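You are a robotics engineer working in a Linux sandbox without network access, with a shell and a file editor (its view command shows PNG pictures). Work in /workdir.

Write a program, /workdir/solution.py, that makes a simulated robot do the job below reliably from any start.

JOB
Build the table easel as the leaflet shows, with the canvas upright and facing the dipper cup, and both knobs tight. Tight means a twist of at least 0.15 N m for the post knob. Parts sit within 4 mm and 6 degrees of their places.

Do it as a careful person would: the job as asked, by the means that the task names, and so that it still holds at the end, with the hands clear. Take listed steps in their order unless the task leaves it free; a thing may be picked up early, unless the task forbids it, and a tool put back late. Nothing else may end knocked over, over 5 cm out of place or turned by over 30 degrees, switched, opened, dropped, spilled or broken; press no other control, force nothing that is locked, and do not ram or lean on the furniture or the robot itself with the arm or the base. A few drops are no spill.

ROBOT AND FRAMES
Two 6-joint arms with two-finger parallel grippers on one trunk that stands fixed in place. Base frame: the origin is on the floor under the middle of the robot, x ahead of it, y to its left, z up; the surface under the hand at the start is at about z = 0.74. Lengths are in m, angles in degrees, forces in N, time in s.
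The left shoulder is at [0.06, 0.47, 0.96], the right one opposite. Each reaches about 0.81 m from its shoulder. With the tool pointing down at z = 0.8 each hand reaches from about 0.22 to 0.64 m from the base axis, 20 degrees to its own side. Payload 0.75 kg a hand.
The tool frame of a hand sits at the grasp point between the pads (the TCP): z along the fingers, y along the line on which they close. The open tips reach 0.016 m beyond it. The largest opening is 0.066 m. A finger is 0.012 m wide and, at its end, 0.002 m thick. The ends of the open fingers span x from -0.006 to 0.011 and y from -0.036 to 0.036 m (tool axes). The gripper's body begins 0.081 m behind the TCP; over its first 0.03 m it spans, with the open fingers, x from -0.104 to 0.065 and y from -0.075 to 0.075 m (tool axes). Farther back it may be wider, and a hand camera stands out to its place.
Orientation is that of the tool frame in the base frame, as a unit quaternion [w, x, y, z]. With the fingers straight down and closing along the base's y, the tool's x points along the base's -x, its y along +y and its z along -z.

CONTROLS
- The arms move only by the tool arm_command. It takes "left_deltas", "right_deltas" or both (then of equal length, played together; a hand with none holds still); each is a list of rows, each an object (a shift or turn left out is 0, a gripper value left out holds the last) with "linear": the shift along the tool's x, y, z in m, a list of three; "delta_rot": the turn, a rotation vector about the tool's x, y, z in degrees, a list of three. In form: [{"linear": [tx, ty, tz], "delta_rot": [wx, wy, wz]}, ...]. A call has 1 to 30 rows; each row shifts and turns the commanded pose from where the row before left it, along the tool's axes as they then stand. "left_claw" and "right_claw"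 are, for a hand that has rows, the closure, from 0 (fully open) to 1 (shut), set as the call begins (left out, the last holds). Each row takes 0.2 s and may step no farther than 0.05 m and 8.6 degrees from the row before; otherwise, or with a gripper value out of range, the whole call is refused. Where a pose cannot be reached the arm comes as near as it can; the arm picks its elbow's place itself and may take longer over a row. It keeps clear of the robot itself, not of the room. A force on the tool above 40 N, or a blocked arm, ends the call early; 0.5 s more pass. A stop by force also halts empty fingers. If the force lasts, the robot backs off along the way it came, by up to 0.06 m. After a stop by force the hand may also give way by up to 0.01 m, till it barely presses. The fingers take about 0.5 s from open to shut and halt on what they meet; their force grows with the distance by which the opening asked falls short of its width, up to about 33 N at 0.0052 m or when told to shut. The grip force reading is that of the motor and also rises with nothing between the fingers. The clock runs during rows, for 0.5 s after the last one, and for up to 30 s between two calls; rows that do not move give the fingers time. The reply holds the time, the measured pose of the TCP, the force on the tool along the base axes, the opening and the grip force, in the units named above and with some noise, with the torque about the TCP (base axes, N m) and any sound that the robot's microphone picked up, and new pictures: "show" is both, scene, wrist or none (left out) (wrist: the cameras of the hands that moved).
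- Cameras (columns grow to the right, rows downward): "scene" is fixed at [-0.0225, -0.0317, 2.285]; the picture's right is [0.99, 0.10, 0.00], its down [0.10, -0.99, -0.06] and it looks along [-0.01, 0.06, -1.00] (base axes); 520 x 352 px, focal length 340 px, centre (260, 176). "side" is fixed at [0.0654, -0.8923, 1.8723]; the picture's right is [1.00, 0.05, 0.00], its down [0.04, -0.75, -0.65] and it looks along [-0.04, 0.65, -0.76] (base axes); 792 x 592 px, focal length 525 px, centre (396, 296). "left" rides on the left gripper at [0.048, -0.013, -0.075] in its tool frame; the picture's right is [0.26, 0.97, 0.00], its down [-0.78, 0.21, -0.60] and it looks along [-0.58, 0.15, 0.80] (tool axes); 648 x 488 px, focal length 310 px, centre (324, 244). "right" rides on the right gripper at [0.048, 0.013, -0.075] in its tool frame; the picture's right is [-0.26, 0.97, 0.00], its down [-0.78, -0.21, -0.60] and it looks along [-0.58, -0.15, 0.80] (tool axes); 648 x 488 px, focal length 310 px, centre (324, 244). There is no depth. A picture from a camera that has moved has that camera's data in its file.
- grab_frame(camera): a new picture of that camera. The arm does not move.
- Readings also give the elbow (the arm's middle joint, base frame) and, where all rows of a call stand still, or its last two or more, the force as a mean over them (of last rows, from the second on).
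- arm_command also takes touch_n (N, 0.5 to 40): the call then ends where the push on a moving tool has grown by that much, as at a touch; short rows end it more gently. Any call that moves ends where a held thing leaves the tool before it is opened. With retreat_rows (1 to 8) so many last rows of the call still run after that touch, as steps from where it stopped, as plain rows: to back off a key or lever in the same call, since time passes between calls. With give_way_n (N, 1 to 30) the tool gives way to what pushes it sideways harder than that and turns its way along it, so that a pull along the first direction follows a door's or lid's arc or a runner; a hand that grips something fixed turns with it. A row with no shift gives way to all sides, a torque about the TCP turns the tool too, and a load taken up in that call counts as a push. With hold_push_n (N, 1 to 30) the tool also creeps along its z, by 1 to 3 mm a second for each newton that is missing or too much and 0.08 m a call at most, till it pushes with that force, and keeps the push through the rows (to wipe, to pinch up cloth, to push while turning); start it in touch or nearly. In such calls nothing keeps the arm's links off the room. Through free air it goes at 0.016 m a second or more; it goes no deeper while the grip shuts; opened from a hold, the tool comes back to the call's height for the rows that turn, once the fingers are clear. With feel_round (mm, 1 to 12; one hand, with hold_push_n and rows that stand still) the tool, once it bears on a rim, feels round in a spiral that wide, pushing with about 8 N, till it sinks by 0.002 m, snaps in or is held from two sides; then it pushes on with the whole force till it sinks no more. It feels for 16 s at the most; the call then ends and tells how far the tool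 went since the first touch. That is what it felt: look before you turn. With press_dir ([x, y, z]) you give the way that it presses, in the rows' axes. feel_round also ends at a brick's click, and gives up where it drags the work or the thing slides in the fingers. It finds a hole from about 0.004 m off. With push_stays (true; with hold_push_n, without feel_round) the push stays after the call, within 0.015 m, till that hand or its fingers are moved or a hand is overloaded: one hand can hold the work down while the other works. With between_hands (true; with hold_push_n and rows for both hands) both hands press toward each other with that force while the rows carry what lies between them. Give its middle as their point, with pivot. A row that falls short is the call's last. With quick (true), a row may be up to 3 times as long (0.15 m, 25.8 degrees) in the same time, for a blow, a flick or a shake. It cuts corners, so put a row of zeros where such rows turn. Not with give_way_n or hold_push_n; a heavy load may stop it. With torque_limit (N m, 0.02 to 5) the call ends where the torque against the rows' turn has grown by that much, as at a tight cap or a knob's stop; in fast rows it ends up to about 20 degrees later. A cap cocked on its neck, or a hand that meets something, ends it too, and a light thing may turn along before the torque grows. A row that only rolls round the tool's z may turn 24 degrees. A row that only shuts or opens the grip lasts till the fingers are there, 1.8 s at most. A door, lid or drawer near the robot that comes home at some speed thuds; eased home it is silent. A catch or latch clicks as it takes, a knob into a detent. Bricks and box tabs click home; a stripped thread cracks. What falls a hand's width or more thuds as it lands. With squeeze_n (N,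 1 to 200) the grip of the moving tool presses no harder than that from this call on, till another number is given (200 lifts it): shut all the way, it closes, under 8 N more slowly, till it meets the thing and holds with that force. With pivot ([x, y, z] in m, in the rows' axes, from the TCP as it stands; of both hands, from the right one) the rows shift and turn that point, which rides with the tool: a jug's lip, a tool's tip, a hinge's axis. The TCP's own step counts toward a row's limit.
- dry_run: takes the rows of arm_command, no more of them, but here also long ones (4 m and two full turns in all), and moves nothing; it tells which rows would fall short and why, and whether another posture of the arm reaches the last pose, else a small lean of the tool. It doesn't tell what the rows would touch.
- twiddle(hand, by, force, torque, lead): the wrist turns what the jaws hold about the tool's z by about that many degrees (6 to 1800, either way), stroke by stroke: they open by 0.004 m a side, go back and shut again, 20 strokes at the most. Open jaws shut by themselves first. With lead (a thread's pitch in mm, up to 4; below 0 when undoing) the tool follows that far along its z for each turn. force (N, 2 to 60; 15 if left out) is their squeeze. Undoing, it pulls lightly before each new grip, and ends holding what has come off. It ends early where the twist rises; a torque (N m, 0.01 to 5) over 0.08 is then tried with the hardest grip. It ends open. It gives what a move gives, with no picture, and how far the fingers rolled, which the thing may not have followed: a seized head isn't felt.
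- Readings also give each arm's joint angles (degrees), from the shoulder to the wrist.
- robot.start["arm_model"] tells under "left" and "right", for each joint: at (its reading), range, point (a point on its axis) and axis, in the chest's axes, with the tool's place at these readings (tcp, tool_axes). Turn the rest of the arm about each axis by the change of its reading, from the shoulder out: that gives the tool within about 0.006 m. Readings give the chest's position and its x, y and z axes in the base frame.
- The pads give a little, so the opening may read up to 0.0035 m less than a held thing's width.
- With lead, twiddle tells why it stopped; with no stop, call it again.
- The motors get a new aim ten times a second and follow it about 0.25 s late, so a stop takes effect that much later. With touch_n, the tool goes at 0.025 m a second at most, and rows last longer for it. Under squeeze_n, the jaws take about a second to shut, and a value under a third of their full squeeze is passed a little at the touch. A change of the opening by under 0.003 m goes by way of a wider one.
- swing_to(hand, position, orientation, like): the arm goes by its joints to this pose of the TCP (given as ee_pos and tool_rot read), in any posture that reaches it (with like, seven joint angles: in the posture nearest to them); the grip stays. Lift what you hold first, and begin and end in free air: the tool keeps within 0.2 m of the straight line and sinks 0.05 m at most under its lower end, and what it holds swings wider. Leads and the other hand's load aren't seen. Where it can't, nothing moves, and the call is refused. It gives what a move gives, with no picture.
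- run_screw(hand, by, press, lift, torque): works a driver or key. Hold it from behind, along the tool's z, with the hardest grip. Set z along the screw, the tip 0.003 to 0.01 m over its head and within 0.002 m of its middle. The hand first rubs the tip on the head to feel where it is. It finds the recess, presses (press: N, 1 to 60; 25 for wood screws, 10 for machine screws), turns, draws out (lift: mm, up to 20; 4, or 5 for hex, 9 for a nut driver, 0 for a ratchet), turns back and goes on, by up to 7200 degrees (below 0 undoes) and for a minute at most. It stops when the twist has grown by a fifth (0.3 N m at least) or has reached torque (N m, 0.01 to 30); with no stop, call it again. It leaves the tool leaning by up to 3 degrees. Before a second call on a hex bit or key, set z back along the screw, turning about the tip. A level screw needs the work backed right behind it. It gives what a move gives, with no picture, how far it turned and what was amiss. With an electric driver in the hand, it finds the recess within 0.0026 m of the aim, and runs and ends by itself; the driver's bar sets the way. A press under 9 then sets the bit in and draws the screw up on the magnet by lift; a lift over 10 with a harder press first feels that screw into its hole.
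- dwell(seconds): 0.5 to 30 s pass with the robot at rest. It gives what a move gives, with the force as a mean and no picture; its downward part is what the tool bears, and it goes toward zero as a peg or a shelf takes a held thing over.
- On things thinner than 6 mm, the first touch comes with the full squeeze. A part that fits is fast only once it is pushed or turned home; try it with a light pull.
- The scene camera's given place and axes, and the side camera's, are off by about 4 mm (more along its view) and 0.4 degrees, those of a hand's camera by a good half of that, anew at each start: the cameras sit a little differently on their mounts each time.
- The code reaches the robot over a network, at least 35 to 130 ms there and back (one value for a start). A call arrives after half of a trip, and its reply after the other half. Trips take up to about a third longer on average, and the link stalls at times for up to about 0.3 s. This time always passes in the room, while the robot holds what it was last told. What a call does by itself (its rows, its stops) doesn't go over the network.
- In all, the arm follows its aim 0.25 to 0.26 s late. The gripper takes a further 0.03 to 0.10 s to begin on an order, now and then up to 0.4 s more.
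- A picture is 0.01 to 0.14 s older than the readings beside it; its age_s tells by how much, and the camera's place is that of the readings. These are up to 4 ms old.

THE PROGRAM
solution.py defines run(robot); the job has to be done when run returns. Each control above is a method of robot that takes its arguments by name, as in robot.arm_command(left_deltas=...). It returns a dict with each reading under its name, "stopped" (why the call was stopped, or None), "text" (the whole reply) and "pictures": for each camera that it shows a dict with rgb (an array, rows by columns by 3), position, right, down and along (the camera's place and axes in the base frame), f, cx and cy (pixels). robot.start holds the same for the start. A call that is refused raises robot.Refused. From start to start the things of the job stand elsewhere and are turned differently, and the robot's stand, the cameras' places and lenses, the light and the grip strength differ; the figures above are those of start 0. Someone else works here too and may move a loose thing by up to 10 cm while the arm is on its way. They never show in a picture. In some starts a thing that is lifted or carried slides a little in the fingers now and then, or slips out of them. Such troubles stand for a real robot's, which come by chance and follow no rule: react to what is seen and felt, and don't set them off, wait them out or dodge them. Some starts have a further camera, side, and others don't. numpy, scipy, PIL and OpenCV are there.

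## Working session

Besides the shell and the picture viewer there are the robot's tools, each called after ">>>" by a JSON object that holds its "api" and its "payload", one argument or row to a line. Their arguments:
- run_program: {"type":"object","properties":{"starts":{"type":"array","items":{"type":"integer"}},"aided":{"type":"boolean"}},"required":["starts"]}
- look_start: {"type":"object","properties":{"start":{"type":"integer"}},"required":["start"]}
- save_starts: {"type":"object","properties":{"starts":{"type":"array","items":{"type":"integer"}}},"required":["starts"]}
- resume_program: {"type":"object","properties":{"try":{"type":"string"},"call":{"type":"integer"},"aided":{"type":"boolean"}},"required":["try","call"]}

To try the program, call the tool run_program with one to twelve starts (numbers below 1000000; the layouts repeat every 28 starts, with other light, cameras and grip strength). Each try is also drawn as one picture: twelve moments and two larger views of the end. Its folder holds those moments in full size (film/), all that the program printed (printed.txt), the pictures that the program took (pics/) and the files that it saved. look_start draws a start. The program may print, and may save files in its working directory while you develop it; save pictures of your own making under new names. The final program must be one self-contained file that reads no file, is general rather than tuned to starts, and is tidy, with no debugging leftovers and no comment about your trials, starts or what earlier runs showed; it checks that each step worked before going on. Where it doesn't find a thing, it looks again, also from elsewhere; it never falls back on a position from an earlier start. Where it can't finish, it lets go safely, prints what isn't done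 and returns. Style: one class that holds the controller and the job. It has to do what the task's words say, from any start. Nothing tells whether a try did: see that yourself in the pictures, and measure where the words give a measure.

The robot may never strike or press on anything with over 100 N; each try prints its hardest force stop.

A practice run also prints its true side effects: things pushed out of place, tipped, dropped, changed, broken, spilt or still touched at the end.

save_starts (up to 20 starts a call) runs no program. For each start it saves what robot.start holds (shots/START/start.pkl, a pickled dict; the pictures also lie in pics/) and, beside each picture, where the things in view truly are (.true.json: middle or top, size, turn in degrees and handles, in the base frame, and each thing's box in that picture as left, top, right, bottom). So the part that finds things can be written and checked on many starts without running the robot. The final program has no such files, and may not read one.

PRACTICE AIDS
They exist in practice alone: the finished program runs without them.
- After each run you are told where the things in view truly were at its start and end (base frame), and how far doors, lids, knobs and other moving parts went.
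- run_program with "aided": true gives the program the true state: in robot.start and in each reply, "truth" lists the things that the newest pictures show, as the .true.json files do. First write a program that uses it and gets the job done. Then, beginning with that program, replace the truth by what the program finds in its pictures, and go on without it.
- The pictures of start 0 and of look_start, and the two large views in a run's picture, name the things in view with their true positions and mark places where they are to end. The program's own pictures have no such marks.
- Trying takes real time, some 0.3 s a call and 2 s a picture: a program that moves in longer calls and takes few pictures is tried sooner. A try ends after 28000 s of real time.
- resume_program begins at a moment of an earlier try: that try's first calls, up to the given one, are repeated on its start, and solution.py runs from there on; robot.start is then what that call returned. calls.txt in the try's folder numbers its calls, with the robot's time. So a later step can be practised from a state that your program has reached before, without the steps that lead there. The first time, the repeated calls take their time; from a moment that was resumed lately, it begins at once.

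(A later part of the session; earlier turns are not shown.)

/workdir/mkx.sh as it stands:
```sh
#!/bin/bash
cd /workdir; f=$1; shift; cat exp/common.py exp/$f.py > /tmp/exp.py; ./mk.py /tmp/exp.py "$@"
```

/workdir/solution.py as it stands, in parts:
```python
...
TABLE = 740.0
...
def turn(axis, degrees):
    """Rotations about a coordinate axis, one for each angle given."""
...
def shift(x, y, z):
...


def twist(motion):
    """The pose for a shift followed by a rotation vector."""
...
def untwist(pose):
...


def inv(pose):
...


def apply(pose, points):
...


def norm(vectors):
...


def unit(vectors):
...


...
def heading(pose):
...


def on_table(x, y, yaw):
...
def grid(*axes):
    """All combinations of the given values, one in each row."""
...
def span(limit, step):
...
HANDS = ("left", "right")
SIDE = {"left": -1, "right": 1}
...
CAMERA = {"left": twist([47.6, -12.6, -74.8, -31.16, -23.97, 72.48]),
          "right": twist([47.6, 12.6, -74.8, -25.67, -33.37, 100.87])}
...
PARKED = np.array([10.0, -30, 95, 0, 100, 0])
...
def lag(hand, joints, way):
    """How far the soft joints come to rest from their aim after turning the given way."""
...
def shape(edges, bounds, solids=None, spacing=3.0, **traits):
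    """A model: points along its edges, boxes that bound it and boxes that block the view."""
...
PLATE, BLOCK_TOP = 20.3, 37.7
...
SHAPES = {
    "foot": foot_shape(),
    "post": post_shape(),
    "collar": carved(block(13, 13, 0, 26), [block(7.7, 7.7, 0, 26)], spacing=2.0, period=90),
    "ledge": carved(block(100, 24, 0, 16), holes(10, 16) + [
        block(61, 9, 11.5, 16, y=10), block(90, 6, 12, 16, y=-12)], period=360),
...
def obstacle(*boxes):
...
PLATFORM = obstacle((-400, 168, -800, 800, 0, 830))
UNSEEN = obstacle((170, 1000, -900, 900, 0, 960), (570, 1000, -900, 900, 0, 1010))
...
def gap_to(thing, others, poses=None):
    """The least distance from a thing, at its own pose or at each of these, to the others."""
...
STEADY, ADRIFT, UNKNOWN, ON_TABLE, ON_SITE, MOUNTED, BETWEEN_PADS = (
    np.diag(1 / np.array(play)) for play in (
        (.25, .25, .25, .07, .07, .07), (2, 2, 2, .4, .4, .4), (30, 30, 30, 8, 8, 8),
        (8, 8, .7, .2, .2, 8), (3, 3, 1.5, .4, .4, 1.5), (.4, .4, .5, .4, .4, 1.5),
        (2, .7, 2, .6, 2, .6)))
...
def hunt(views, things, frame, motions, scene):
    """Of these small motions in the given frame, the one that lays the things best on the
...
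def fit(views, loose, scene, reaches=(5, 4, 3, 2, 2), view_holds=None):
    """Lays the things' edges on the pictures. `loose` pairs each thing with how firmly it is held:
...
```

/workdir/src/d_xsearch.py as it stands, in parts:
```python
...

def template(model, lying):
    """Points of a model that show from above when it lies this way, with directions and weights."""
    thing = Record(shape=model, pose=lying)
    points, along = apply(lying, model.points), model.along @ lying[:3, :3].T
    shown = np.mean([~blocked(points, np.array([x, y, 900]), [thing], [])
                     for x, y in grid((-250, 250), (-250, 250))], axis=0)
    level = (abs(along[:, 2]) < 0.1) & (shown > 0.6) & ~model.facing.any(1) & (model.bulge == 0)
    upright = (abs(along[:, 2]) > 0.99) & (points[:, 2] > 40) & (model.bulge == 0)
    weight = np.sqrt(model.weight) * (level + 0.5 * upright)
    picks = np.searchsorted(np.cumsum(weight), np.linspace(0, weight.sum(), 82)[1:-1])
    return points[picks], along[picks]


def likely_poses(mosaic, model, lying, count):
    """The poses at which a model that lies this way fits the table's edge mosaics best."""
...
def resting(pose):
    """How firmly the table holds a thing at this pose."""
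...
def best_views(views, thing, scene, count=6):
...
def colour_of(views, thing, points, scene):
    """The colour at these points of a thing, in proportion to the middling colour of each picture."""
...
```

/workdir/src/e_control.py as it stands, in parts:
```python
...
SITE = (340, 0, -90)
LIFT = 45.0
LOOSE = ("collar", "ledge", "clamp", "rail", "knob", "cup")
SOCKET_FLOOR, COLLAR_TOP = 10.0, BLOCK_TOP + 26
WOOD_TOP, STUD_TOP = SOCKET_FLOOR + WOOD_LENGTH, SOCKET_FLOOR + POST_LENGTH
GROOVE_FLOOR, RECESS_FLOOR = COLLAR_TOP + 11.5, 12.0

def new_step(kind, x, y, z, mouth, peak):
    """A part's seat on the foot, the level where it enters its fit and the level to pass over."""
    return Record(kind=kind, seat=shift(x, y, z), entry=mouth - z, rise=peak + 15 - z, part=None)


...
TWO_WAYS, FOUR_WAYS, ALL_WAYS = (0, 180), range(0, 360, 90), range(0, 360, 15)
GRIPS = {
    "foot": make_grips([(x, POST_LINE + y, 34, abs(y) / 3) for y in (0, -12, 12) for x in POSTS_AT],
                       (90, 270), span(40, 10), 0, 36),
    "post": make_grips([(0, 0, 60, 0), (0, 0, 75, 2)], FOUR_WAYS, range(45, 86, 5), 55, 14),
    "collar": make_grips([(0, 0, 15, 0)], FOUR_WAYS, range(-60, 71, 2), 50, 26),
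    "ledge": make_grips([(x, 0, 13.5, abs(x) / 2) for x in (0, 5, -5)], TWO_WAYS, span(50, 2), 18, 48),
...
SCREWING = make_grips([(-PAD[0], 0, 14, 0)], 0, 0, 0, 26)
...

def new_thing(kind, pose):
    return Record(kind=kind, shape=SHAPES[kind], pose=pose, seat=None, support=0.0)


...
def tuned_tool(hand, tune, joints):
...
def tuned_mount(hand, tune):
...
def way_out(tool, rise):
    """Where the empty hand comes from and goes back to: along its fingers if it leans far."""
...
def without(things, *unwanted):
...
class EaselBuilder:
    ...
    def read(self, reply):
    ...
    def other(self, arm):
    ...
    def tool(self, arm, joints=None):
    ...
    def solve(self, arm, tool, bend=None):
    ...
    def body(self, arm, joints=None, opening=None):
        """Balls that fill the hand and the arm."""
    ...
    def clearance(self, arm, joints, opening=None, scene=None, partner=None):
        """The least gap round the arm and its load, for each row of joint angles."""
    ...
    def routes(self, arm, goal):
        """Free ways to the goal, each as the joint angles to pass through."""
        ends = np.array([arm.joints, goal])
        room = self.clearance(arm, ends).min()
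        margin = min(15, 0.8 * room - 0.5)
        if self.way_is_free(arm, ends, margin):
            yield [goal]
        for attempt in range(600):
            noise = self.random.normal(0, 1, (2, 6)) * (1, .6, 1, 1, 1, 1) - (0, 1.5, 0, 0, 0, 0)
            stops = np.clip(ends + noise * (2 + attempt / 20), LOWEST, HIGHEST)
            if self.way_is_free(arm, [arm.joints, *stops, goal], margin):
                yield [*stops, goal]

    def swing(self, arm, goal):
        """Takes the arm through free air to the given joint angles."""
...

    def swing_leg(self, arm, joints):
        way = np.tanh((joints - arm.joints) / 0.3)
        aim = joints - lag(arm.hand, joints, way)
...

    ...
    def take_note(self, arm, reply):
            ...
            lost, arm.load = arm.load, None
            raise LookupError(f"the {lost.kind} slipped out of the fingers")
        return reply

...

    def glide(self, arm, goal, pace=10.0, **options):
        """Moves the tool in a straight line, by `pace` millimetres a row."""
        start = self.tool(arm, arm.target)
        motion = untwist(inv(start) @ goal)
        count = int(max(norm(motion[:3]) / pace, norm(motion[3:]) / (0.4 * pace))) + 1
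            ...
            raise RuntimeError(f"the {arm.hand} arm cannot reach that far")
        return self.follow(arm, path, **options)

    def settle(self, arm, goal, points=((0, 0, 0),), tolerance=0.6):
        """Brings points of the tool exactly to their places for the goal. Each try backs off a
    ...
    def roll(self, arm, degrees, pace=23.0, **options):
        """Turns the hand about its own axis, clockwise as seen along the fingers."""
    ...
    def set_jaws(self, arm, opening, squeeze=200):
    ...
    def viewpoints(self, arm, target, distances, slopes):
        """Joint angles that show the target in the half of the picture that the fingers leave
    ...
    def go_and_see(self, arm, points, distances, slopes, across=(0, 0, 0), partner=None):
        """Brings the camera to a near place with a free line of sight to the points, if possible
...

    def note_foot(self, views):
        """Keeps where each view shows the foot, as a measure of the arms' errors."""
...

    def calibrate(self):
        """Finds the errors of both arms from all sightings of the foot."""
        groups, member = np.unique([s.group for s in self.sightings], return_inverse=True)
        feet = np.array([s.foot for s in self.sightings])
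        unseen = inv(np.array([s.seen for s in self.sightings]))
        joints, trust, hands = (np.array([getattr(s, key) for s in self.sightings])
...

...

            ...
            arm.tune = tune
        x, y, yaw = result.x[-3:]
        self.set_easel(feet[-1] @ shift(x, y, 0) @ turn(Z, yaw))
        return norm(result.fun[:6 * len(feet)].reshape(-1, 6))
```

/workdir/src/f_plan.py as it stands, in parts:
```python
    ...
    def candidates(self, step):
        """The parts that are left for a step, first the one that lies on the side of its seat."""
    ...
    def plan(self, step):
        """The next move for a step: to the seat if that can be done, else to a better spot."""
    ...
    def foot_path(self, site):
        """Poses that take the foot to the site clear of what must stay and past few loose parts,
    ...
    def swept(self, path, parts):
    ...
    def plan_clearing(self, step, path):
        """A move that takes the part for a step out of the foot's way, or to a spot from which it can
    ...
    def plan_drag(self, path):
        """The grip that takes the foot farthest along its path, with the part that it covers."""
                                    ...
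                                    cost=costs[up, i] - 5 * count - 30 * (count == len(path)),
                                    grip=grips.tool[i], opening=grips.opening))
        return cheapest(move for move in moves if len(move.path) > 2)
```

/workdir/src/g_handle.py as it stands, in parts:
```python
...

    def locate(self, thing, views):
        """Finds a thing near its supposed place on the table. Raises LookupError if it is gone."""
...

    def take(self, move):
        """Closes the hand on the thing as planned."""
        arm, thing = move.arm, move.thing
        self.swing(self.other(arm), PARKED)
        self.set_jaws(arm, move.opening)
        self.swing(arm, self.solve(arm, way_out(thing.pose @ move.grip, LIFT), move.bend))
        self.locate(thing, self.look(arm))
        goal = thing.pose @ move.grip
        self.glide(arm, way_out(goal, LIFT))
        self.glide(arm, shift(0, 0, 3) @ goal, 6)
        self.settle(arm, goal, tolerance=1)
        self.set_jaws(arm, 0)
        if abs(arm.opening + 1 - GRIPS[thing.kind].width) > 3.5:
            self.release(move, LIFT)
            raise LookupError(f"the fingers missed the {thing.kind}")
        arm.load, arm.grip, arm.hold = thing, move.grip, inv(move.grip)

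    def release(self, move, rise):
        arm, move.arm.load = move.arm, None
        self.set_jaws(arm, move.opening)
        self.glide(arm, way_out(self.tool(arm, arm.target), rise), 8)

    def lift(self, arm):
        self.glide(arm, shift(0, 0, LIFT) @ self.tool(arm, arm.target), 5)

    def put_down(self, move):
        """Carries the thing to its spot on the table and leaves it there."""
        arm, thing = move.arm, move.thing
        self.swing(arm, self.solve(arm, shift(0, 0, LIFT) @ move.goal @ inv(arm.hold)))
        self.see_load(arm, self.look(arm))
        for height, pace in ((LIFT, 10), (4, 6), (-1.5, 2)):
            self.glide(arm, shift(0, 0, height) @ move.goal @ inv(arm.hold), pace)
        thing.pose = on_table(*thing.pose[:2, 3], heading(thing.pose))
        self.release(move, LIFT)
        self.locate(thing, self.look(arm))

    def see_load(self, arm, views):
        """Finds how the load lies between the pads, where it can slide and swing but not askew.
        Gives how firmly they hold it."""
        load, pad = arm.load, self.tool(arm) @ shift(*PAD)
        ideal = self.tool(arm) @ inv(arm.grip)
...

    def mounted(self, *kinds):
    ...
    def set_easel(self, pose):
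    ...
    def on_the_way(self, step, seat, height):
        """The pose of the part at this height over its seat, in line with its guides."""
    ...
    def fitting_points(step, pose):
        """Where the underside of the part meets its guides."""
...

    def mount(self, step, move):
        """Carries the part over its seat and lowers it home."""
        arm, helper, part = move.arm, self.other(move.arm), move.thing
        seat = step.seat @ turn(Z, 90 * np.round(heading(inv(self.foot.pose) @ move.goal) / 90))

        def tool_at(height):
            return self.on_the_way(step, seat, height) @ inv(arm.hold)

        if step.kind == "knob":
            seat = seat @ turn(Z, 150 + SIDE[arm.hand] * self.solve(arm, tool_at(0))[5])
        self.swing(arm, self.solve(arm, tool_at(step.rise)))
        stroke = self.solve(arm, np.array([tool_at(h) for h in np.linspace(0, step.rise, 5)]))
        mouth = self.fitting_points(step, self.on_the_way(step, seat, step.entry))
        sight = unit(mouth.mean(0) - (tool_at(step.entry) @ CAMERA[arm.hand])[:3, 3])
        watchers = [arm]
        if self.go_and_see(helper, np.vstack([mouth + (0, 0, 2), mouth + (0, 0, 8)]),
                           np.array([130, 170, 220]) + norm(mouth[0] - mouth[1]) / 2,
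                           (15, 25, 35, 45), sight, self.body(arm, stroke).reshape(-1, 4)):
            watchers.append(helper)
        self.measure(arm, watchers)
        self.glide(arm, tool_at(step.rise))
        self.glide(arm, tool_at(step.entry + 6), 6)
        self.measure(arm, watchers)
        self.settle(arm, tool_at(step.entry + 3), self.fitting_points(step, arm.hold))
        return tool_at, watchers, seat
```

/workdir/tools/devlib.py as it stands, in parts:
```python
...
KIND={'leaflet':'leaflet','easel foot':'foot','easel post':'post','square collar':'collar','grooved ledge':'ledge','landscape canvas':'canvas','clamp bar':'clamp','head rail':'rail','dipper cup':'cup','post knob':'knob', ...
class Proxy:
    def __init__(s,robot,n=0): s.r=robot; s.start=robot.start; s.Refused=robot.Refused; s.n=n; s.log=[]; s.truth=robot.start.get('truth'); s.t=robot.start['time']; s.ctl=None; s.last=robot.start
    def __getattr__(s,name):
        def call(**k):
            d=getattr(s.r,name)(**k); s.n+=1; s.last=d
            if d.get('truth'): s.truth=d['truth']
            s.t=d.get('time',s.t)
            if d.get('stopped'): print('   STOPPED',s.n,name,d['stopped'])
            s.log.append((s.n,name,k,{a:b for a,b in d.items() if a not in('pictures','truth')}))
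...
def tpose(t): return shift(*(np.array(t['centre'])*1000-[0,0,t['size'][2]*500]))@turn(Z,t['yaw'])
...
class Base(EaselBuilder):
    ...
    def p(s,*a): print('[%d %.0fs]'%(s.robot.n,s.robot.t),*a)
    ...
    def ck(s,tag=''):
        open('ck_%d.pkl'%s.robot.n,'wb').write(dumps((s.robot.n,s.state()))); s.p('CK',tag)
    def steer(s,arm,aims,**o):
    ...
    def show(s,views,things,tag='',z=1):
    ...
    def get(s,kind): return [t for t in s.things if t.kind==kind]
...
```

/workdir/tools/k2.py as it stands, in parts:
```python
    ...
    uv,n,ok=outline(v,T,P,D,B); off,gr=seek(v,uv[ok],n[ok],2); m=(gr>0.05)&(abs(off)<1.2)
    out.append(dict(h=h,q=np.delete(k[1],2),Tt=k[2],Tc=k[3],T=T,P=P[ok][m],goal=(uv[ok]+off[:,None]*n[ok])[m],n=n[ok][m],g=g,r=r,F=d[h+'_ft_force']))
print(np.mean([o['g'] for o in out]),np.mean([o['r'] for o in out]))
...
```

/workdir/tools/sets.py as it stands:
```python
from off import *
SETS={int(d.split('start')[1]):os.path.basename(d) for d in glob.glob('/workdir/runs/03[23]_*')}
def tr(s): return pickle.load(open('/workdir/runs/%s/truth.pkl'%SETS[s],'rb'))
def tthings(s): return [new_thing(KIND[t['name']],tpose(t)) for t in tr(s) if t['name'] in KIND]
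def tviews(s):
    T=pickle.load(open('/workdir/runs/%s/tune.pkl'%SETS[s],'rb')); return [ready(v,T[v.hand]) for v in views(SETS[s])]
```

```bash
cd /workdir; python3 - <<'E'
def sub(f,a,b,n=1):
    s=open(f).read(); assert s.count(a)>=1,(f,a); open(f,'w').write(s.replace(a,b))
sub('src/e_control.py','margin = min(15, 0.8 * room - 0.5)','margin = min(15, 0.8 * room, room) - 0.5')
s=open('src/e_control.py').read()
a=s.index('    def note_foot'); b=s.index('    def calibrate')
s=s[:a]+'''    def note_sighting(self, view, foot, place):
        """Keeps where a view shows the foot that stands at this place, as a measure of the arm's
        errors. Sightings that share a place are of the same pose."""
        if foot.support > 0.55 and foot.shown > 30:
            self.sightings.append(Record(hand=view.hand, joints=view.joints, place=place,
                                         seen=inv(view.pose) @ foot.pose,
                                         trust=np.linalg.cholesky(inv(foot.doubt)).T))

    def learn_from_easel(self, views):
        before = self.foot.pose
        place = on_table(*before[:2, 3], heading(before))
        for view in views:
            loose = [(self.foot, UNKNOWN)] + [(part, MOUNTED * 2) for part in self.mounted()]
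            self.set_easel(before)
            fit([view], loose, self.things, (3, 2, 2))
            self.note_sighting(view, self.foot, place)
        self.set_easel(place)
        if self.sightings[-1].place is place:
            self.calibrate()

'''+s[b:]
s=s.replace('''        groups, member = np.unique([s.group for s in self.sightings], return_inverse=True)
        feet = np.array([s.foot for s in self.sightings])
''','''        feet = np.array([s.place for s in self.sightings])
        groups, member = np.unique(feet[:, 0, 3], return_inverse=True)
''').replace("        x, y, yaw = result.x[-3:]\n","        x, y, yaw = result.x[36:].reshape(-1, 3)[member[-1]]\n")
s=s.replace('''    def swing_leg(self''','''    def park(self):
        for arm in self.arms.values():
            self.swing(arm, PARKED)

    def swing_leg(self''')
s=s.replace('''def new_thing(kind, pose):
    return Record(kind=kind, shape=SHAPES[kind], pose=pose, seat=None, support=0.0)''','''def new_thing(kind, pose):
    return Record(kind=kind, shape=SHAPES[kind], pose=pose, seat=None, support=0.0, merit=0.0)''')
s=s.replace('rise=peak + 15 - z, part=None)','rise=peak + 15 - z,\n                  part=None, prepared=kind not in LOOSE)')
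s=s.replace('''LIFT = 45.0
''','''LIFT = 45.0
TIGHT, FIRM = 0.23, 0.19
KIT = ("holder", "canvas", "ledge", "rail", "clamp", "collar", "collar", "cup", "leaflet",
       "knob", "knob")
''')
open('src/e_control.py','w').write(s)

open('src/e_find.py','w').write('''
    # ------------------------------------------------------------ finding the things

    def look_down_at(self, arm, spots, distance=380):
        """Views of spots on the table, given as for the left arm."""
        views = []
        for x, y in spots:
            if self.go_and_see(arm, np.array([(x, y, TABLE)]), (distance,), (65, 77, 89)):
                views += self.look(arm)
        return views

    def overview(self, arm):
        side = -SIDE[arm.hand]
        views = self.look_down_at(arm, ((290, 350 * side), (560, 370 * side),
                                        (600, 100 * side), (300, 70 * side)))
        self.swing(arm, PARKED)
        return views

    def sight_foot(self, arm):
        """Looks about until this arm's camera, still uncorrected, shows the foot well."""
        spots = [(400, 50), (520, -50), (400, -150), (450, 200), (330, -30), (580, 100)]
        for spot in ([self.foot.pose[:2, 3]] if self.foot else []) + spots:
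            for view in self.look_down_at(arm, [spot]):
                for _, pose in likely_poses(mosaics([view]), SHAPES["foot"], np.eye(4), 2):
                    foot = new_thing("foot", pose)
                    fit([view], [(foot, UNKNOWN)], [], (8, 6, 4, 3, 2, 2))
                    if foot.support > 0.7 and foot.shown > 100:
                        self.foot = self.foot or new_thing("foot", pose)
                        self.note_sighting(view, foot, self.foot.pose)
                        return self.swing(arm, PARKED)
        raise RuntimeError("the easel's foot was not found")

    def circle_foot(self, arm):
        """Sights the foot from seven postures that differ as much as they can."""
        joints, _ = self.viewpoints(arm, self.foot.pose[:3, 3], (340, 380), (50, 60, 70, 80, 89))
        joints = self.random.permutation(joints)[:1500]
        joints = joints[self.clearance(arm, joints) > 20]
        postures, views = [joints[norm(joints - arm.joints).argmin()]], []
        while len(postures) < 7:
            apart = norm((joints[:, None] - np.array(postures)) * (1, 1, 1, .6, .8, .4)).min(1)
            postures.append(joints[apart.argmax()])
        while postures:
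            self.swing(arm, postures.pop(norm(np.array(postures) - arm.joints).argmin()))
            views += self.look(arm)
            view, foot = views[-1], new_thing("foot", self.foot.pose)
            turns = grid(0, 0, 0, span(6, .5), span(6, .5), span(6, 2))
            foot.pose = hunt([view], [foot], view.pose, turns, []) @ foot.pose
            fit([view], [(foot, UNKNOWN)], [], (8, 6, 4, 3, 2, 2))
            self.note_sighting(view, foot, self.sightings[0].place)
        return views

    def survey(self):
        """Learns the arms' errors from views of the foot, then finds everything on the table."""
        self.things, self.foot, self.sightings, views = [UNSEEN], None, [], []
        self.park()
        for arm in self.arms.values():
            self.sight_foot(arm)
        self.calibrate()
        for arm in self.arms.values():
            views += self.circle_foot(arm) + self.overview(arm)
        misfits = self.calibrate()
        if len(misfits) < 10 or np.median(misfits) > 3:
            return False
        for view in views:
            tune = self.arms[view.hand].tune
            view.pose = tuned_tool(view.hand, tune, view.joints) @ tuned_mount(view.hand, tune)
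        self.things, mosaic = [self.foot], mosaics(views)
        for kind in KIT:
            self.add(self.find(kind, views, mosaic), views)
        ys = np.hstack([apply(thing.pose, thing.shape.points)[:, 1] for thing in self.things
                        if thing.kind != "leaflet"])
        self.things.append(obstacle((170, 1000, max(450, ys.max() + 50), 900, 0, 830),
                                    (170, 1000, -900, min(-450, ys.min() - 50), 0, 830)))
        return True

    def find(self, kind, views, mosaic):
        """The best match for a thing of this kind where no known thing stands."""
        lying, matches = shift(0, 0, 6 * (kind == "canvas")), []
        for merit, pose in likely_poses(mosaic, SHAPES[kind], lying, 300):
            if gap_to(new_thing(kind, pose), self.things + [PLATFORM]) < -3:
                continue
            if kind == "leaflet":
                slides = grid(span(100, 3), 0, 0, 0, 0, 0)
                pose = hunt(views, [new_thing(kind, pose)], pose, slides, self.things) @ pose
            for flip in TWO_WAYS[:1 + (kind == "ledge")]:
                thing = new_thing(kind, pose @ turn(Z, flip))
                fit(best_views(views, thing, self.things), [(thing, resting(pose))], self.things,
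                    (5, 4, 3, 2))
                thing.merit = merit * thing.support ** 2 / (1 + (pose[1, 3] / 560) ** 8)
                matches.append(thing)
            if len(matches) >= 8:
                break
        return max(matches, key=lambda thing: thing.merit)

    def add(self, thing, views):
        """Takes a thing into the scene, with what belongs to it."""
        if thing.kind == "canvas":
            painted = []
            for side in (-1, 1):
                colours = colour_of(views, thing, grid(span(50, 5), 8.5 * side, range(25, 85, 5)),
                                    self.things) + 0.01
                painted.append((np.log(colours[:, 2] / colours[:, 0]) > 0.3).sum() / (len(colours) + 20))
            thing.pose = thing.pose @ turn(Z, 180 * np.argmax(painted))
            self.things.append(new_thing("rest", thing.pose @ shift(0, 0, -6)))
        self.things.append(thing)
        if thing.kind == "holder":
            for x in (-35, 35):
                post = new_thing("post", thing.pose @ shift(x, 0, 6))
                self.things.append(post)
                fit(best_views(views, post, self.things), [(post, ON_TABLE)], self.things, (4, 3, 2))

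    def locate(self, thing, views):
        """Finds a thing near its supposed place on the table. Raises LookupError if it is gone."""
        yaws = {15: 0, 90: span(24, 3)}.get(thing.shape.period, span(10, 1))
        before = thing.pose
        thing.pose = hunt(views, [thing], before, grid(span(9, 1), span(9, 1), 0, 0, 0, yaws),
                          self.things) @ before
        fit(views, [(thing, ON_TABLE)], self.things, (4, 3, 2, 2))
        if thing.support < 0.4:
            thing.pose = before
            raise LookupError(f"the {thing.kind} is not where it was", thing)

    def seek(self, lost):
        """Looks for a thing that has moved: round its last place, then all over the table."""
        x, y = lost.pose[:2, 3]
        self.things = without(self.things, lost)
        guard = obstacle((x - 200, x + 200, y - 200, y + 200, 0, TABLE + lost.shape.size[2] + 30))
        near, views = self.arms[HANDS[int(y < 0)]], []
        for wide in (False, True):
            self.things.append(guard)
            self.park()
            if wide:
                views += sum(map(self.overview, self.arms.values()), [])
            else:
                views += self.look_down_at(near, grid((x - 40, x + 40), (y - 40, y + 40)), 320)
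            self.things.pop()
            found = self.find(lost.kind, views, mosaics(views))
            if found.merit > (0.15 if wide else 0.3):
                lost.pose = found.pose
                return self.add(lost, views)
        raise RuntimeError(f"the {lost.kind} was not found again")
''')
sub('src/d_xsearch.py','def template(','''def mosaics(views):
    return functools.cache(functools.partial(edge_mosaic, views))


def template(''')
sub('src/e_control.py','slipped out of the fingers")','slipped out of the fingers", lost)')

s=open('src/g_handle.py').read()
a=s.index('    def locate'); b=s.index('    def see_load')
s=s[:a]+'''    def take(self, move):
        """Closes the hand on the thing as planned."""
        arm, thing = move.arm, move.thing
        self.swing(self.other(arm), PARKED)
        self.set_jaws(arm, move.opening)
        self.swing(arm, self.solve(arm, way_out(thing.pose @ move.grip, LIFT), move.bend))
        self.locate(thing, self.look(arm))
        goal = shift(0, 0, -8 * abs(move.grip[2, 1])) @ thing.pose @ move.grip
        self.glide(arm, way_out(goal, LIFT))
        self.glide(arm, shift(0, 0, 3) @ goal, 6)
        self.settle(arm, goal, tolerance=1)
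        self.set_jaws(arm, 0)
        if not -3.5 < arm.opening + 1 - GRIPS[thing.kind].width < (3.5 if move.final else 9):
            self.release(move, LIFT)
            raise LookupError(f"the fingers missed the {thing.kind}", thing)
        arm.load, arm.grip, arm.hold, move.origin = thing, move.grip, inv(move.grip), thing.pose

    def release(self, move, rise):
        arm, move.arm.load = move.arm, None
        self.set_jaws(arm, move.opening)
        self.glide(arm, way_out(self.tool(arm, arm.target), rise), 8)

    def lift(self, arm):
        self.glide(arm, shift(0, 0, LIFT) @ self.tool(arm, arm.target), 5)

    def put_down(self, move, spot):
        """Carries the thing to a spot and leaves it there as it stood when it was taken."""
        arm, thing = move.arm, move.thing
        self.swing(arm, self.solve(arm, shift(0, 0, LIFT) @ spot @ move.grip))
        for height, pace in ((LIFT, 10), (6, 6), (-1.5, 2)):
            self.glide(arm, shift(0, 0, height) @ spot @ move.grip, pace)
        thing.pose = spot
        self.release(move, LIFT)
        self.locate(thing, self.look(arm))

    def relay(self, move):
        self.take(move)
        self.lift(move.arm)
        self.put_down(move, move.goal)

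    def drag(self, move):
        """Slides the foot along its path, allowing more and more for the arm's lag."""
        arm = move.arm
        self.take(move)
        tools = move.path @ inv(self.foot.pose) @ move.path[0] @ inv(move.path[0]) @ self.foot.pose @ move.grip
        for some in np.array_split(tools[1:], len(tools) // 6 + 1):
            self.follow(arm, np.vstack([self.line(arm, a, b, 8) for a, b in
                                        zip([self.tool(arm, arm.target), *some], some)]))
        self.foot.pose = on_table(*self.foot.pose[:2, 3], heading(self.foot.pose))
        self.release(move, LIFT)
        self.view_foot(arm)

    def view_foot(self, arm):
        corners = apply(self.foot.pose, grid((-100, 100), (-70, 70), PLATE + 1))
        self.go_and_see(arm, corners, (280, 320), (55, 70, 85))
        views = self.look(arm)
        self.locate(self.foot, views)
        self.learn_from_easel(views)

'''+s[b:]
s=s.replace("tools = move.path @ inv(self.foot.pose) @ move.path[0] @ inv(move.path[0]) @ self.foot.pose @ move.grip","tools = move.path @ move.grip")
a=s.index('    def mount(')
s=s[:a]+'''    def mount(self, step, move):
        """Carries the part over its seat, lowers it home and sees that it stays there."""
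        arm, part = move.arm, move.thing
        seat = step.seat @ turn(Z, 90 * np.round(heading(inv(self.foot.pose) @ move.goal) / 90))

        def tool_at(height):
            return self.on_the_way(step, seat, height) @ inv(arm.hold)

        if step.kind == "knob":
            seat = seat @ turn(Z, 150 + SIDE[arm.hand] * self.solve(arm, tool_at(0))[5])
        self.swing(arm, self.solve(arm, tool_at(step.rise)))
        watchers = self.post_watchers(arm, step, seat, tool_at)
        self.measure(arm, watchers)
        self.glide(arm, tool_at(step.rise))
        for aside in shift(*grid((0, 1, -1), (0, 1, -1), 0).T):
            self.glide(arm, tool_at(step.entry + 6), 6)
            self.measure(arm, watchers)
            self.settle(arm, aside @ tool_at(step.entry + 3), self.fitting_points(step, arm.hold))
            if self.lower(step, seat, watchers, lambda height: aside @ tool_at(height)):
                break
        else:
            self.glide(arm, tool_at(step.rise))
            self.put_down(move, move.origin)
            return False
        if step.kind == "knob":
            self.tighten(move, tool_at)
        self.release(move, step.rise)
        step.part, part.seat = part, seat
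        views = self.look(*watchers)
        self.fit_easel(views)
        self.learn_from_easel(views)
        return True

    def post_watchers(self, arm, step, seat, tool_at):
        """Brings the other hand's camera to where it sees the fit from another side, if it can.
        Gives the arms that watch."""
        helper = self.other(arm)
        stroke = self.solve(arm, np.array([tool_at(h) for h in np.linspace(0, step.rise, 5)]))
        mouth = self.fitting_points(step, self.on_the_way(step, seat, step.entry))
        sight = unit(mouth.mean(0) - (tool_at(step.entry) @ CAMERA[arm.hand])[:3, 3])
        watching = self.go_and_see(helper, np.vstack([mouth + (0, 0, 2), mouth + (0, 0, 8)]),
                                   np.array([130, 170, 220]) + norm(mouth[0] - mouth[1]) / 2,
                                   (15, 25, 35, 45), sight, self.body(arm, stroke).reshape(-1, 4))
        return [arm, helper][:1 + watching]

    def lower(self, step, seat, watchers, tool_at):
        """Lowers the part into its fit. False if it catches on the way."""
        arm = watchers[0]
        inside = max(step.entry - 8, -1.5)
        further = np.linspace(inside, -1.5, int(inside / 30) + 2)[1:]
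        for height in [inside, *further[:9 * (step.kind != "knob" and inside > 0)]]:
            self.glide(arm, tool_at(height), 2.5 if height == inside else 5)
            if height in (inside, -1.5):
                self.measure(arm, watchers)
            if self.offset(step, seat, max(height, 0), arm.load)[:, 2].max() > self.slack_for(step, height):
                return False
        return True

    @staticmethod
    def slack_for(step, height):
        return 2.5 if height < 0 else 4.5

    def tighten(self, move, tool_at):
        """Screws the knob down its stud, stroke by stroke, until it resists as a tight one does."""
        arm, knob, firm_strokes = move.arm, move.thing, 0
        start = self.tool(arm, arm.target)
        goal = tool_at(3)
        arm.load, place = None, knob.pose
        for _ in range(14):
            turned, greatest = self.wind(arm)
            firm_strokes += greatest > FIRM
            if greatest > TIGHT or firm_strokes == 2:
                knob.pose = place @ shift(0, 0, -6)
                return
            self.set_jaws(arm, 44)
            self.glide(arm, shift(0, 0, 10) @ self.tool(arm, arm.target), 5)
            self.roll(arm, -turned)
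            self.settle(arm, goal, tolerance=1)
            self.set_jaws(arm, 0)
            if abs(arm.opening + 1 - SCREWING.width) > 3:
                self.release(move, LIFT)
                raise LookupError("the knob came off its stud", knob)
        raise RuntimeError("a knob does not become tight")

    def wind(self, arm):
        """One stroke of the wrist, in steps that get shorter as the twist grows. Gives the angle
        turned and the greatest twist."""
        turned = greatest = felt = stalled = 0
        while turned < 290 and greatest < TIGHT and stalled < 20:
            degrees = np.clip((TIGHT - felt) / 0.01, 3, 18)
            replies = [self.roll(arm, degrees, pace=10)]
            axis = self.tool(arm)[:3, 2]
            while len(replies) < (3 if -axis @ replies[0][arm.hand + "_wrist_torque"] > 0.1 else 1):
                replies.append(self.robot.dwell(seconds=0.5))
            felt = -axis @ np.mean([reply[arm.hand + "_wrist_torque"] for reply in replies], axis=0)
            stalled = stalled + degrees if greatest > max(felt, 0.12) else 0
            turned, greatest = turned + degrees, max(greatest, felt)
        return turned, greatest
'''
open('src/g_handle.py','w').write(s)
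sub('src/e_control.py','''    def glide(self, arm, goal, pace=10.0, **options):
        """Moves the tool in a straight line, by `pace` millimetres a row."""
        start = self.tool(arm, arm.target)
        motion''','''    def line(self, arm, start, goal, pace):
        """Joint angles along a straight line of the tool, `pace` millimetres apart."""
        motion''')
sub('src/e_control.py','''        return self.follow(arm, path, **options)

    def settle''','''        return path

    def glide(self, arm, goal, pace=10.0):
        self.follow(arm, self.line(arm, self.tool(arm, arm.target), goal, pace))

    def settle''')
sub('src/f_plan.py','grip=grips.tool[i], opening=grips.opening))','grip=grips.tool[i], opening=grips.opening, final=True))')
open('src/i_job.py','w').write('''
    # ------------------------------------------------------------ the job

    def persist(self, action, tries, failure):
        """Repeats an action until it reports success, finding again whatever goes astray."""
        for _ in range(tries):
            try:
                if action():
                    return
            except LookupError as mishap:
                reason, lost = mishap.args
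                print(f"Looking again: {reason}.")
                self.seek(lost)
        raise RuntimeError(failure)

    def prepare(self):
        """One move toward having the foot at its site and each part where it can be mounted from.
        True if nothing is left to do."""
        path, _ = self.foot_path(self.site)
        if path is None:
            raise RuntimeError("there is no free way for the foot")
        for step in self.steps:
            if not step.prepared or step.kind in LOOSE and self.swept(path, self.candidates(step)[:1]):
                move = self.plan_clearing(step, path)
                if move:
                    self.relay(move)
                step.prepared = True
                if move:
                    return False
        miss = untwist(inv(self.site) @ self.foot.pose)
        if norm(miss[:2]) < 10 and abs(miss[5]) < 4:
            self.site = self.foot.pose
            return True
        move = self.plan_drag(path)
        if move is None:
            raise RuntimeError("the foot cannot be brought within reach of both hands")
        self.drag(move)
        return False

    def advance(self, step):
        """One move for a step of the leaflet. True if the step is done."""
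        self.site = on_table(*self.foot.pose[:2, 3], heading(self.foot.pose))
        move = self.plan(step)
        if move is None:
            raise RuntimeError(f"the {step.kind} cannot be reached")
        if not move.final:
            self.relay(move)
            return False
        self.take(move)
        self.lift(move.arm)
        return self.mount(step, move)

    def build(self):
        self.persist(self.survey, 2, "the cameras could not be calibrated")
        self.choose_site()
        self.persist(self.prepare, 25, "the foot could not be brought to its place")
        for step in self.steps:
            self.persist(functools.partial(self.advance, step), 8, f"the {step.kind} does not go in")
        self.park()

    def run(self):
        try:
            self.build()
        except (RuntimeError, self.robot.Refused) as trouble:
            print(f"Stopped: {trouble}.")
''')
E
mv src/e_find.py src/e_dfind.py; mv src/e_dfind.py src/f_afind.py; ls src
cat > exp/common.py <<'E'
class Com(Base):
    def err(s,arm,goal,pt=(0,0,0)):
        T=s.tool(arm); return np.r_[(apply(T,np.array([pt]))-apply(goal,np.array([pt])))[0],untwist(T@inv(goal))[3:]]
    def F(s,arm): return s.robot.last[arm.hand+'_ft_force']
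    def look(s,*arms):
        s.looked=EaselBuilder.look(s,*arms); return s.looked
    def vs(s,t):
        T=[tpose(x) for x in s.robot.seen.values() if KIND.get(x['name'])==t.kind]
        if not T: return ''
        P=min(T,key=lambda P:norm(P[:3,3]-t.pose[:3,3])); p=t.shape.period
        return 'err %.0f/%.0f'%(norm((P-t.pose)[:3,3]),abs((heading(inv(P)@t.pose)+p/2)%p-p/2))
    def find(s,kind,views,mosaic):
        t=EaselBuilder.find(s,kind,views,mosaic); s.p('find',kind,t.pose[:3,3].round(0),'%.0f m %.2f s %.2f'%(heading(t.pose),t.merit,t.support),s.vs(t)); return t
    def calibrate(s):
        r=EaselBuilder.calibrate(s); s.p('calib',len(r),'med %.1f max %.1f'%(np.median(r),r.max()),r[-2:].round(1)); return r
    def locate(s,t,views):
        T=t.pose
        try: EaselBuilder.locate(s,t,views)
        finally: s.p('  locate',t.kind,untwist(inv(T)@t.pose)[[0,1,2,5]].round(1),'sup %.2f/%.0f'%(t.support,t.shown),s.vs(t)); s.show(views,[t])
    def take(s,m):
        s.p('take',m.thing.kind,m.arm.hand,'cost %.0f tilt %.0f'%(m.cost,np.degrees(np.arcsin(-m.grip[2,0]))),m.thing.pose[:3,3].round(0),'final' if m.final else m.goal[:2,3]); EaselBuilder.take(s,m); s.p('  grip %.1f'%m.arm.opening,s.robot.last[m.arm.hand+'_grasp_force'],s.err(m.arm,m.thing.pose@m.grip).round(1))
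    def fit_easel(s,views,*others):
        F=s.foot.pose; EaselBuilder.fit_easel(s,views,*others); others=[o[0] for o in others]; L=[s.foot,*s.mounted()]
        f=lambda T:' '.join('%.1f'%x for x in untwist(T))
        s.p('  foot',f(inv(F)@s.foot.pose),'|',' '.join('%s %.2f/%.0f'%(x.kind,x.support,x.shown) for x in (L[:3]+L[3:][-1:]+others)),'' if others or len(L)<2 else 'SEAT '+f(inv(s.foot.pose@L[-1].seat)@L[-1].pose)); s.show(views,L+list(others))
    def measure(s,arm,watchers):
        H=arm.hold; EaselBuilder.measure(s,arm,watchers); s.p('  hold',untwist(inv(H)@arm.hold).round(1),len(watchers))
    def offset(s,step,seat,h,part):
        o=EaselBuilder.offset(s,step,seat,h,part); s.p('  h %.1f'%h,o.ravel().round(1)); return o
    def settle(s,arm,goal,points=((0,0,0),),tolerance=.6):
        n=s.robot.n; EaselBuilder.settle(s,arm,goal,points,tolerance); s.p('  settled in',s.robot.n-n,(apply(s.tool(arm),np.array(points))-apply(goal,np.array(points))).ravel().round(1))
    def wind(s,arm):
        r=EaselBuilder.wind(s,arm); s.p('  wind %.0f %.2f'%r,'%.1f'%arm.opening); return r
    def follow(s,arm,path,**o):
        r=EaselBuilder.follow(s,arm,path,**o)
        if arm.load is s.foot and s.foot: s.p('  drag lag',s.err(arm,s.tool(arm,arm.target)).round(1),s.F(arm))
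        return r
    def prepare(s):
        s.ck('prepare'); return EaselBuilder.prepare(s)
    def advance(s,step):
        s.ck('step '+step.kind); return EaselBuilder.advance(s,step)
    def choose_site(s):
        s.ck('surveyed'); EaselBuilder.choose_site(s); s.p('site',s.site[:2,3],heading(s.site))
    def build(s):
        if not s.sightings: s.persist(s.survey,2,'calib')
        if s.site is None: s.choose_site()
        if not s.mounted(): s.persist(s.prepare,25,'prepare')
        for step in s.steps:
            if not step.part: s.persist(functools.partial(s.advance,step),8,step.kind)
        s.park()
E
cat > exp/full.py <<'E'
class Dev(Com):
    def main(s): s.run()
E
python3 - <<'E'
s=open('/workdir/tools/devlib.py').read()
s=s.replace("s.ctl=None;","s.ctl=None; s.seen={};").replace("if d.get('truth'): s.truth=d['truth']","""if d.get('truth'):
                s.truth=d['truth']
                for t in s.truth: s.seen[t['name'],tuple(np.round(t['centre'],2))]=t""")
s=s.replace("s.p('CK',tag)","s.p('CK',tag,'cpu %.0f'%time.process_time())")
open('/workdir/tools/devlib.py','w').write(s)
E
./mkx.sh full; python3 -m pyflakes solution.py 2>/dev/null | head
```

```text
a_geometry.py
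b_arm.py
c_models.py
d_vision.py
d_xsearch.py
e_control.py
f_afind.py
f_plan.py
g_handle.py
i_job.py
z_main.py
```

```bash
cd /workdir; python3 - <<'E'
def sub(f,a,b,n=1):
    s=open(f).read(); assert s.count(a)>=1,(f,a); open(f,'w').write(s.replace(a,b))
sub('src/g_handle.py','''        start = self.tool(arm, arm.target)
        goal = tool_at(3)
        arm.load, place = None, knob.pose
''','''        arm.load, goal = None, tool_at(3)
''')
sub('src/g_handle.py','''                knob.pose = place @ shift(0, 0, -6)
''','')
E
./mkx.sh full; cat > /tmp/t.py <<'E'
from sets import *
exec(open('/workdir/exp/common.py').read())
for k in map(int,sys.argv[1:]):
    c=Com.__new__(Com); c.robot=Record(n=0,t=0,seen={i:t for i,t in enumerate(tr(k))}); V=tviews(k); t0=time.time()
    c.foot=[t for t in tthings(k) if t.kind=='foot'][0]; c.things=[c.foot]; M=mosaics(V)
    for kind in KIT: c.add(c.find(kind,V,M),V)
    print([round(heading(t.pose)) for t in c.get('canvas')],time.time()-t0)
E
./py /tmp/t.py 0
```

```text
[0 0s] find holder [628. 241. 739.] 105 m 0.32 s 0.73 err 10/0
[0 0s] find canvas [ 578. -230.  746.] 98 m 0.54 s 0.84 err 10/180
[0 0s] find ledge [344.  44. 740.] -13 m 0.66 s 0.91 err 9/0
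[0 0s] find rail [ 265. -156.  739.] 97 m 0.70 s 0.98 err 8/0
[0 0s] find clamp [ 347. -156.  741.] 89 m 0.40 s 0.71 err 11/1
[0 0s] find collar [522. 168. 740.] 55 m 0.73 s 0.96 err 9/0
[0 0s] find collar [273. 369. 740.] 2 m 0.63 s 0.96 err 8/2
[0 0s] find cup [356. 253. 740.] 10 m 0.55 s 0.84 err 8/4
[0 0s] find leaflet [762. -83. 740.] -87 m 0.42 s 0.78 err 12/1
[0 0s] find knob [ 472. -170.  740.] -1 m 0.66 s 0.98 err 9/3
[0 0s] find knob [ 414. -152.  740.] -0 m 0.66 s 0.98 err 8/4
[-82] 52.85994529724121
```

>>> {"api": "run_program", "payload": {
  "starts": [0,1,2,3,4,5,7,8,9,10,13,14],
  "aided": true
}}

```text
start 0: the simulator could not run this start; take another

start 1: the simulator could not run this start; take another

start 2: the simulator could not run this start; take another

start 3: the program did not end by itself; ended at 114 s after 77 calls; force stops 0; side effects: none; picture: runs/034_start3/film.png
truly, at the start (base frame, m): easel foot middle [0.57, 0.024, 0.759], turned -84.0 degrees; easel post middle [0.59, 0.298, 0.851], turned -84.0 degrees; square collar middle [0.508, 0.336, 0.753], turned -13.0 degrees; easel post middle [0.598, 0.228, 0.851], turned -84.0 degrees; square collar middle [0.371, 0.13, 0.753], turned 59.0 degrees; grooved ledge middle [0.379, 0.313, 0.748], turned 61.0 degrees; landscape canvas middle [0.589, -0.217, 0.791], turned -72.0 degrees; clamp bar middle [0.322, -0.292, 0.748], turned -71.0 degrees; head rail middle [0.418, -0.178, 0.746], turned 93.0 degrees; dipper cup middle [0.388, -0.034, 0.754], turned -76.0 degrees; post knob middle [0.305, -0.09, 0.748], turned 98.0 degrees; post knob middle [0.664, -0.225, 0.748], turned 2.0 degrees; post holder middle [0.594, 0.263, 0.753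], turned -84.0 degrees
truly, at the end (base frame, m): easel foot middle [0.57, 0.024, 0.759], turned -84.0 degrees; easel post middle [0.59, 0.298, 0.851], turned -84.0 degrees; square collar middle [0.508, 0.336, 0.753], turned -13.0 degrees; easel post middle [0.598, 0.228, 0.851], turned -84.0 degrees; square collar middle [0.371, 0.13, 0.753], turned 59.0 degrees; grooved ledge middle [0.379, 0.313, 0.748], turned 61.0 degrees; landscape canvas middle [0.589, -0.217, 0.791], turned -72.0 degrees; clamp bar middle [0.322, -0.292, 0.748], turned -71.0 degrees; head rail middle [0.418, -0.178, 0.746], turned 93.0 degrees; dipper cup middle [0.388, -0.034, 0.754], turned -76.0 degrees; post knob middle [0.305, -0.09, 0.748], turned 98.0 degrees; post knob middle [0.664, -0.225, 0.748], turned 2.0 degrees; manikin forearm middle [0.495, -0.61, 0.784], turned -90.0 degrees; canvas rest middle [0.589, -0.217, 0.748], turned -72.0 degrees; manikin foot middle [0.389, -0.648, 0.75], turned -98.0 degrees; manikin shin middle [0.565, -0.61, 0.786], turned -90.0 degrees
[14 23s] calib 2 med 0.3 max 0.3 [0.3 0.3]

start 4: the simulator could not run this start; take another

start 5: the simulator could not run this start; take another

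start 7: the simulator could not run this start; take another

start 8: the simulator could not run this start; take another

start 9: the simulator could not run this start; take another

start 10: the simulator could not run this start; take another

start 13: the program ran to its end; ended at 2772 s after 1176 calls; force stops 0; side effects: none; picture: runs/034_start13/film.png
truly, at the start (base frame, m): easel foot middle [0.462, -0.001, 0.759], turned 82.0 degrees; easel post middle [0.527, 0.264, 0.851], turned -61.0 degrees; square collar middle [0.33, 0.412, 0.753], turned 0.0 degrees; easel post middle [0.561, 0.203, 0.851], turned -61.0 degrees; square collar middle [0.378, 0.242, 0.753], turned 64.0 degrees; grooved ledge middle [0.265, 0.271, 0.748], turned -53.0 degrees; landscape canvas middle [0.463, -0.255, 0.791], turned -72.0 degrees; clamp bar middle [0.317, -0.225, 0.748], turned -106.0 degrees; head rail middle [0.224, 0.014, 0.746], turned -94.0 degrees; dipper cup middle [0.325, 0.028, 0.754], turned 24.0 degrees; post knob middle [0.32, 0.102, 0.748], turned -109.0 degrees; post knob middle [0.198, -0.256, 0.748], turned 137.0 degrees; canvas rest middle [0.463, -0.255, 0.748], turned -72.0 degrees; post holder middle [0.544, 0.234, 0.753], turned -61.0 degrees; leaflet middle [0.687, -0.144, 0.873], turned -86.0 degrees
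truly, at the end (base frame, m): easel foot middle [0.347, 0.001, 0.759], turned -93.0 degrees; easel post middle [0.374, 0.08, 0.855], turned 177.0 degrees; square collar middle [0.373, 0.08, 0.791], turned -93.0 degrees; easel post middle [0.364, -0.08, 0.855], turned 175.0 degrees; square collar middle [0.364, -0.08, 0.791], turned 177.0 degrees; grooved ledge middle [0.359, 0.0, 0.812], turned -93.0 degrees; landscape canvas middle [0.369, 0.0, 0.86], turned -93.0 degrees; clamp bar middle [0.369, 0.0, 0.909], turned 87.0 degrees; head rail middle [0.369, -0.001, 0.942], turned 87.0 degrees; dipper cup middle [0.304, 0.004, 0.766], turned 15.0 degrees; post knob middle [0.374, 0.08, 0.956], turned 45.0 degrees; post knob middle [0.364, -0.08, 0.956], turned 139.0 degrees; manikin forearm middle [0.395, -0.56, 0.784], turned -90.0 degrees
 foot 0.5 0.1 0.2 0.1 -0.1 -0.3 | foot 0.64/26 post 0.70/9 post 0.60/6 knob 0.78/7 knob 0.81/62 
[948 2295s]   hold [ 0.  -0.  -0.3 -0.2 -0.8 -0. ] 2
[955 2313s]   settled in 7 [0.8 0.6 2.9 0.8 0.6 2.9]
[957 2316s]   foot -0.2 -0.4 -0.4 -0.1 0.1 0.1 | foot 0.66/28 post 0.66/7 post 0.58/5 knob 0.71/5 knob 0.81/62 
[957 2316s]   hold [ 0.2 -0.  -0.   0.1 -1.6 -0. ] 2
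[957 2316s]   h 4.0 [0.1 0.5 2.  0.1 0.5 2. ]
[974 2349s]   wind 304 0.06 24.9
[980 2364s]   settled in 3 [-0.4 -0.5  0.6]
[998 2397s]   wind 295 0.09 24.2
[1003 2410s]   settled in 2 [-0.  -0.2 -1.2]
[1021 2443s]   wind 297 0.09 24.2
[1025 2453s]   settled in 1 [-0.9 -0.2  0.1]
[1043 2486s]   wind 295 0.08 24.7
[1047 2497s]   settled in 1 [-0.  -0.5 -0.2]
[1065 2530s]   wind 300 0.07 24.5
[1069 2541s]   settled in 1 [ 0.4 -0.1  0.5]
[1087 2574s]   wind 292 0.09 24.5
[1092 2586s]   settled in 2 [-0.3 -0.9 -0.4]
[1110 2619s]   wind 300 0.07 24.5
[1115 2632s]   settled in 2 [-0.3  0.4 -0.1]
[1136 2670s]   wind 81 0.25 24.3
[1139 2677s]   foot 0.7 0.3 0.2 0.0 -0.1 0.2 | foot 0.81/66 post 0.00/0 post 0.00/0 knob 0.81/110 SEAT 0.2 0.1 0.5 0.1 -0.0 0.1
[1139 2677s] calib 29 med 1.2 max 2.5 [2.4 1. ]
[1139 2677s] CK step cup cpu 423
[1139 2677s] take cup left cost 26 tilt 30 [301. 199. 740.] final
[1149 2702s]   locate cup [ 0.3  3.2 -0.3 -0.9] sup 0.40/58 err 3/4
[1154 2713s]   settled in 3 [ 0.5 -0.4 -0.2]
[1155 2716s]   grip 36.6 33.0 [ 2.5 -1.7 -0.5 -0.1 -0.4  0.1]
[1160 2733s]   foot 0.3 -0.3 0.3 0.3 -0.0 0.0 | foot 0.73/82 post 0.00/0 post 0.00/0 knob 0.00/0 cup 0.65/36 
[1160 2733s]   hold [ 2.2  0.5 -0.   0.1 -2.9 -0. ] 1
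[1163 2740s]   foot -0.1 -0.3 -0.2 -0.3 -0.1 0.2 | foot 0.73/42 post 0.00/0 post 0.00/0 knob 0.00/0 cup 0.70/35 
[1163 2740s]   hold [-1.  -0.4  0.7  0.1  2.   0. ] 1
[1164 2743s]   settled in 1 [ 0.   0.5 -0.4  0.   0.5 -0.4]
[1166 2747s]   foot -0.3 -0.6 -0.0 -0.1 -0.1 -0.2 | foot 0.72/31 post 0.00/0 post 0.00/0 knob 0.00/0 cup 0.74/25 
[1166 2747s]   hold [-1.8 -0.1  0.8 -0.3  0.6 -0. ] 1
[1166 2747s]   h 0.3 [-0.6  0.4  2.2 -0.6  0.4  2.2]
[1168 2751s]   foot 0.4 0.2 -0.2 0.0 0.0 0.2 | foot 0.73/30 post 0.00/0 post 0.00/0 knob 0.00/0 cup 0.75/25 
[1168 2751s]   hold [-0.5 -0.1  0.2  0.1 -0.3 -0. ] 1
[1168 2751s]   h 0.0 [-0.2  0.7  0.9 -0.2  0.7  0.9]
[1171 2759s]   foot -0.1 0.3 0.5 0.2 0.2 -0.2 | foot 0.79/72 post 0.00/0 post 0.46/2 cup 0.61/45 SEAT 0.2 0.5 0.7 -0.3 -0.1 -0.4
[1171 2759s] calib 30 med 1.2 max 2.5 [1.  1.6]
[1176 2772s] CK end cpu 437
real 6844 s cpu 437

start 14: the simulator could not run this start; take another
```

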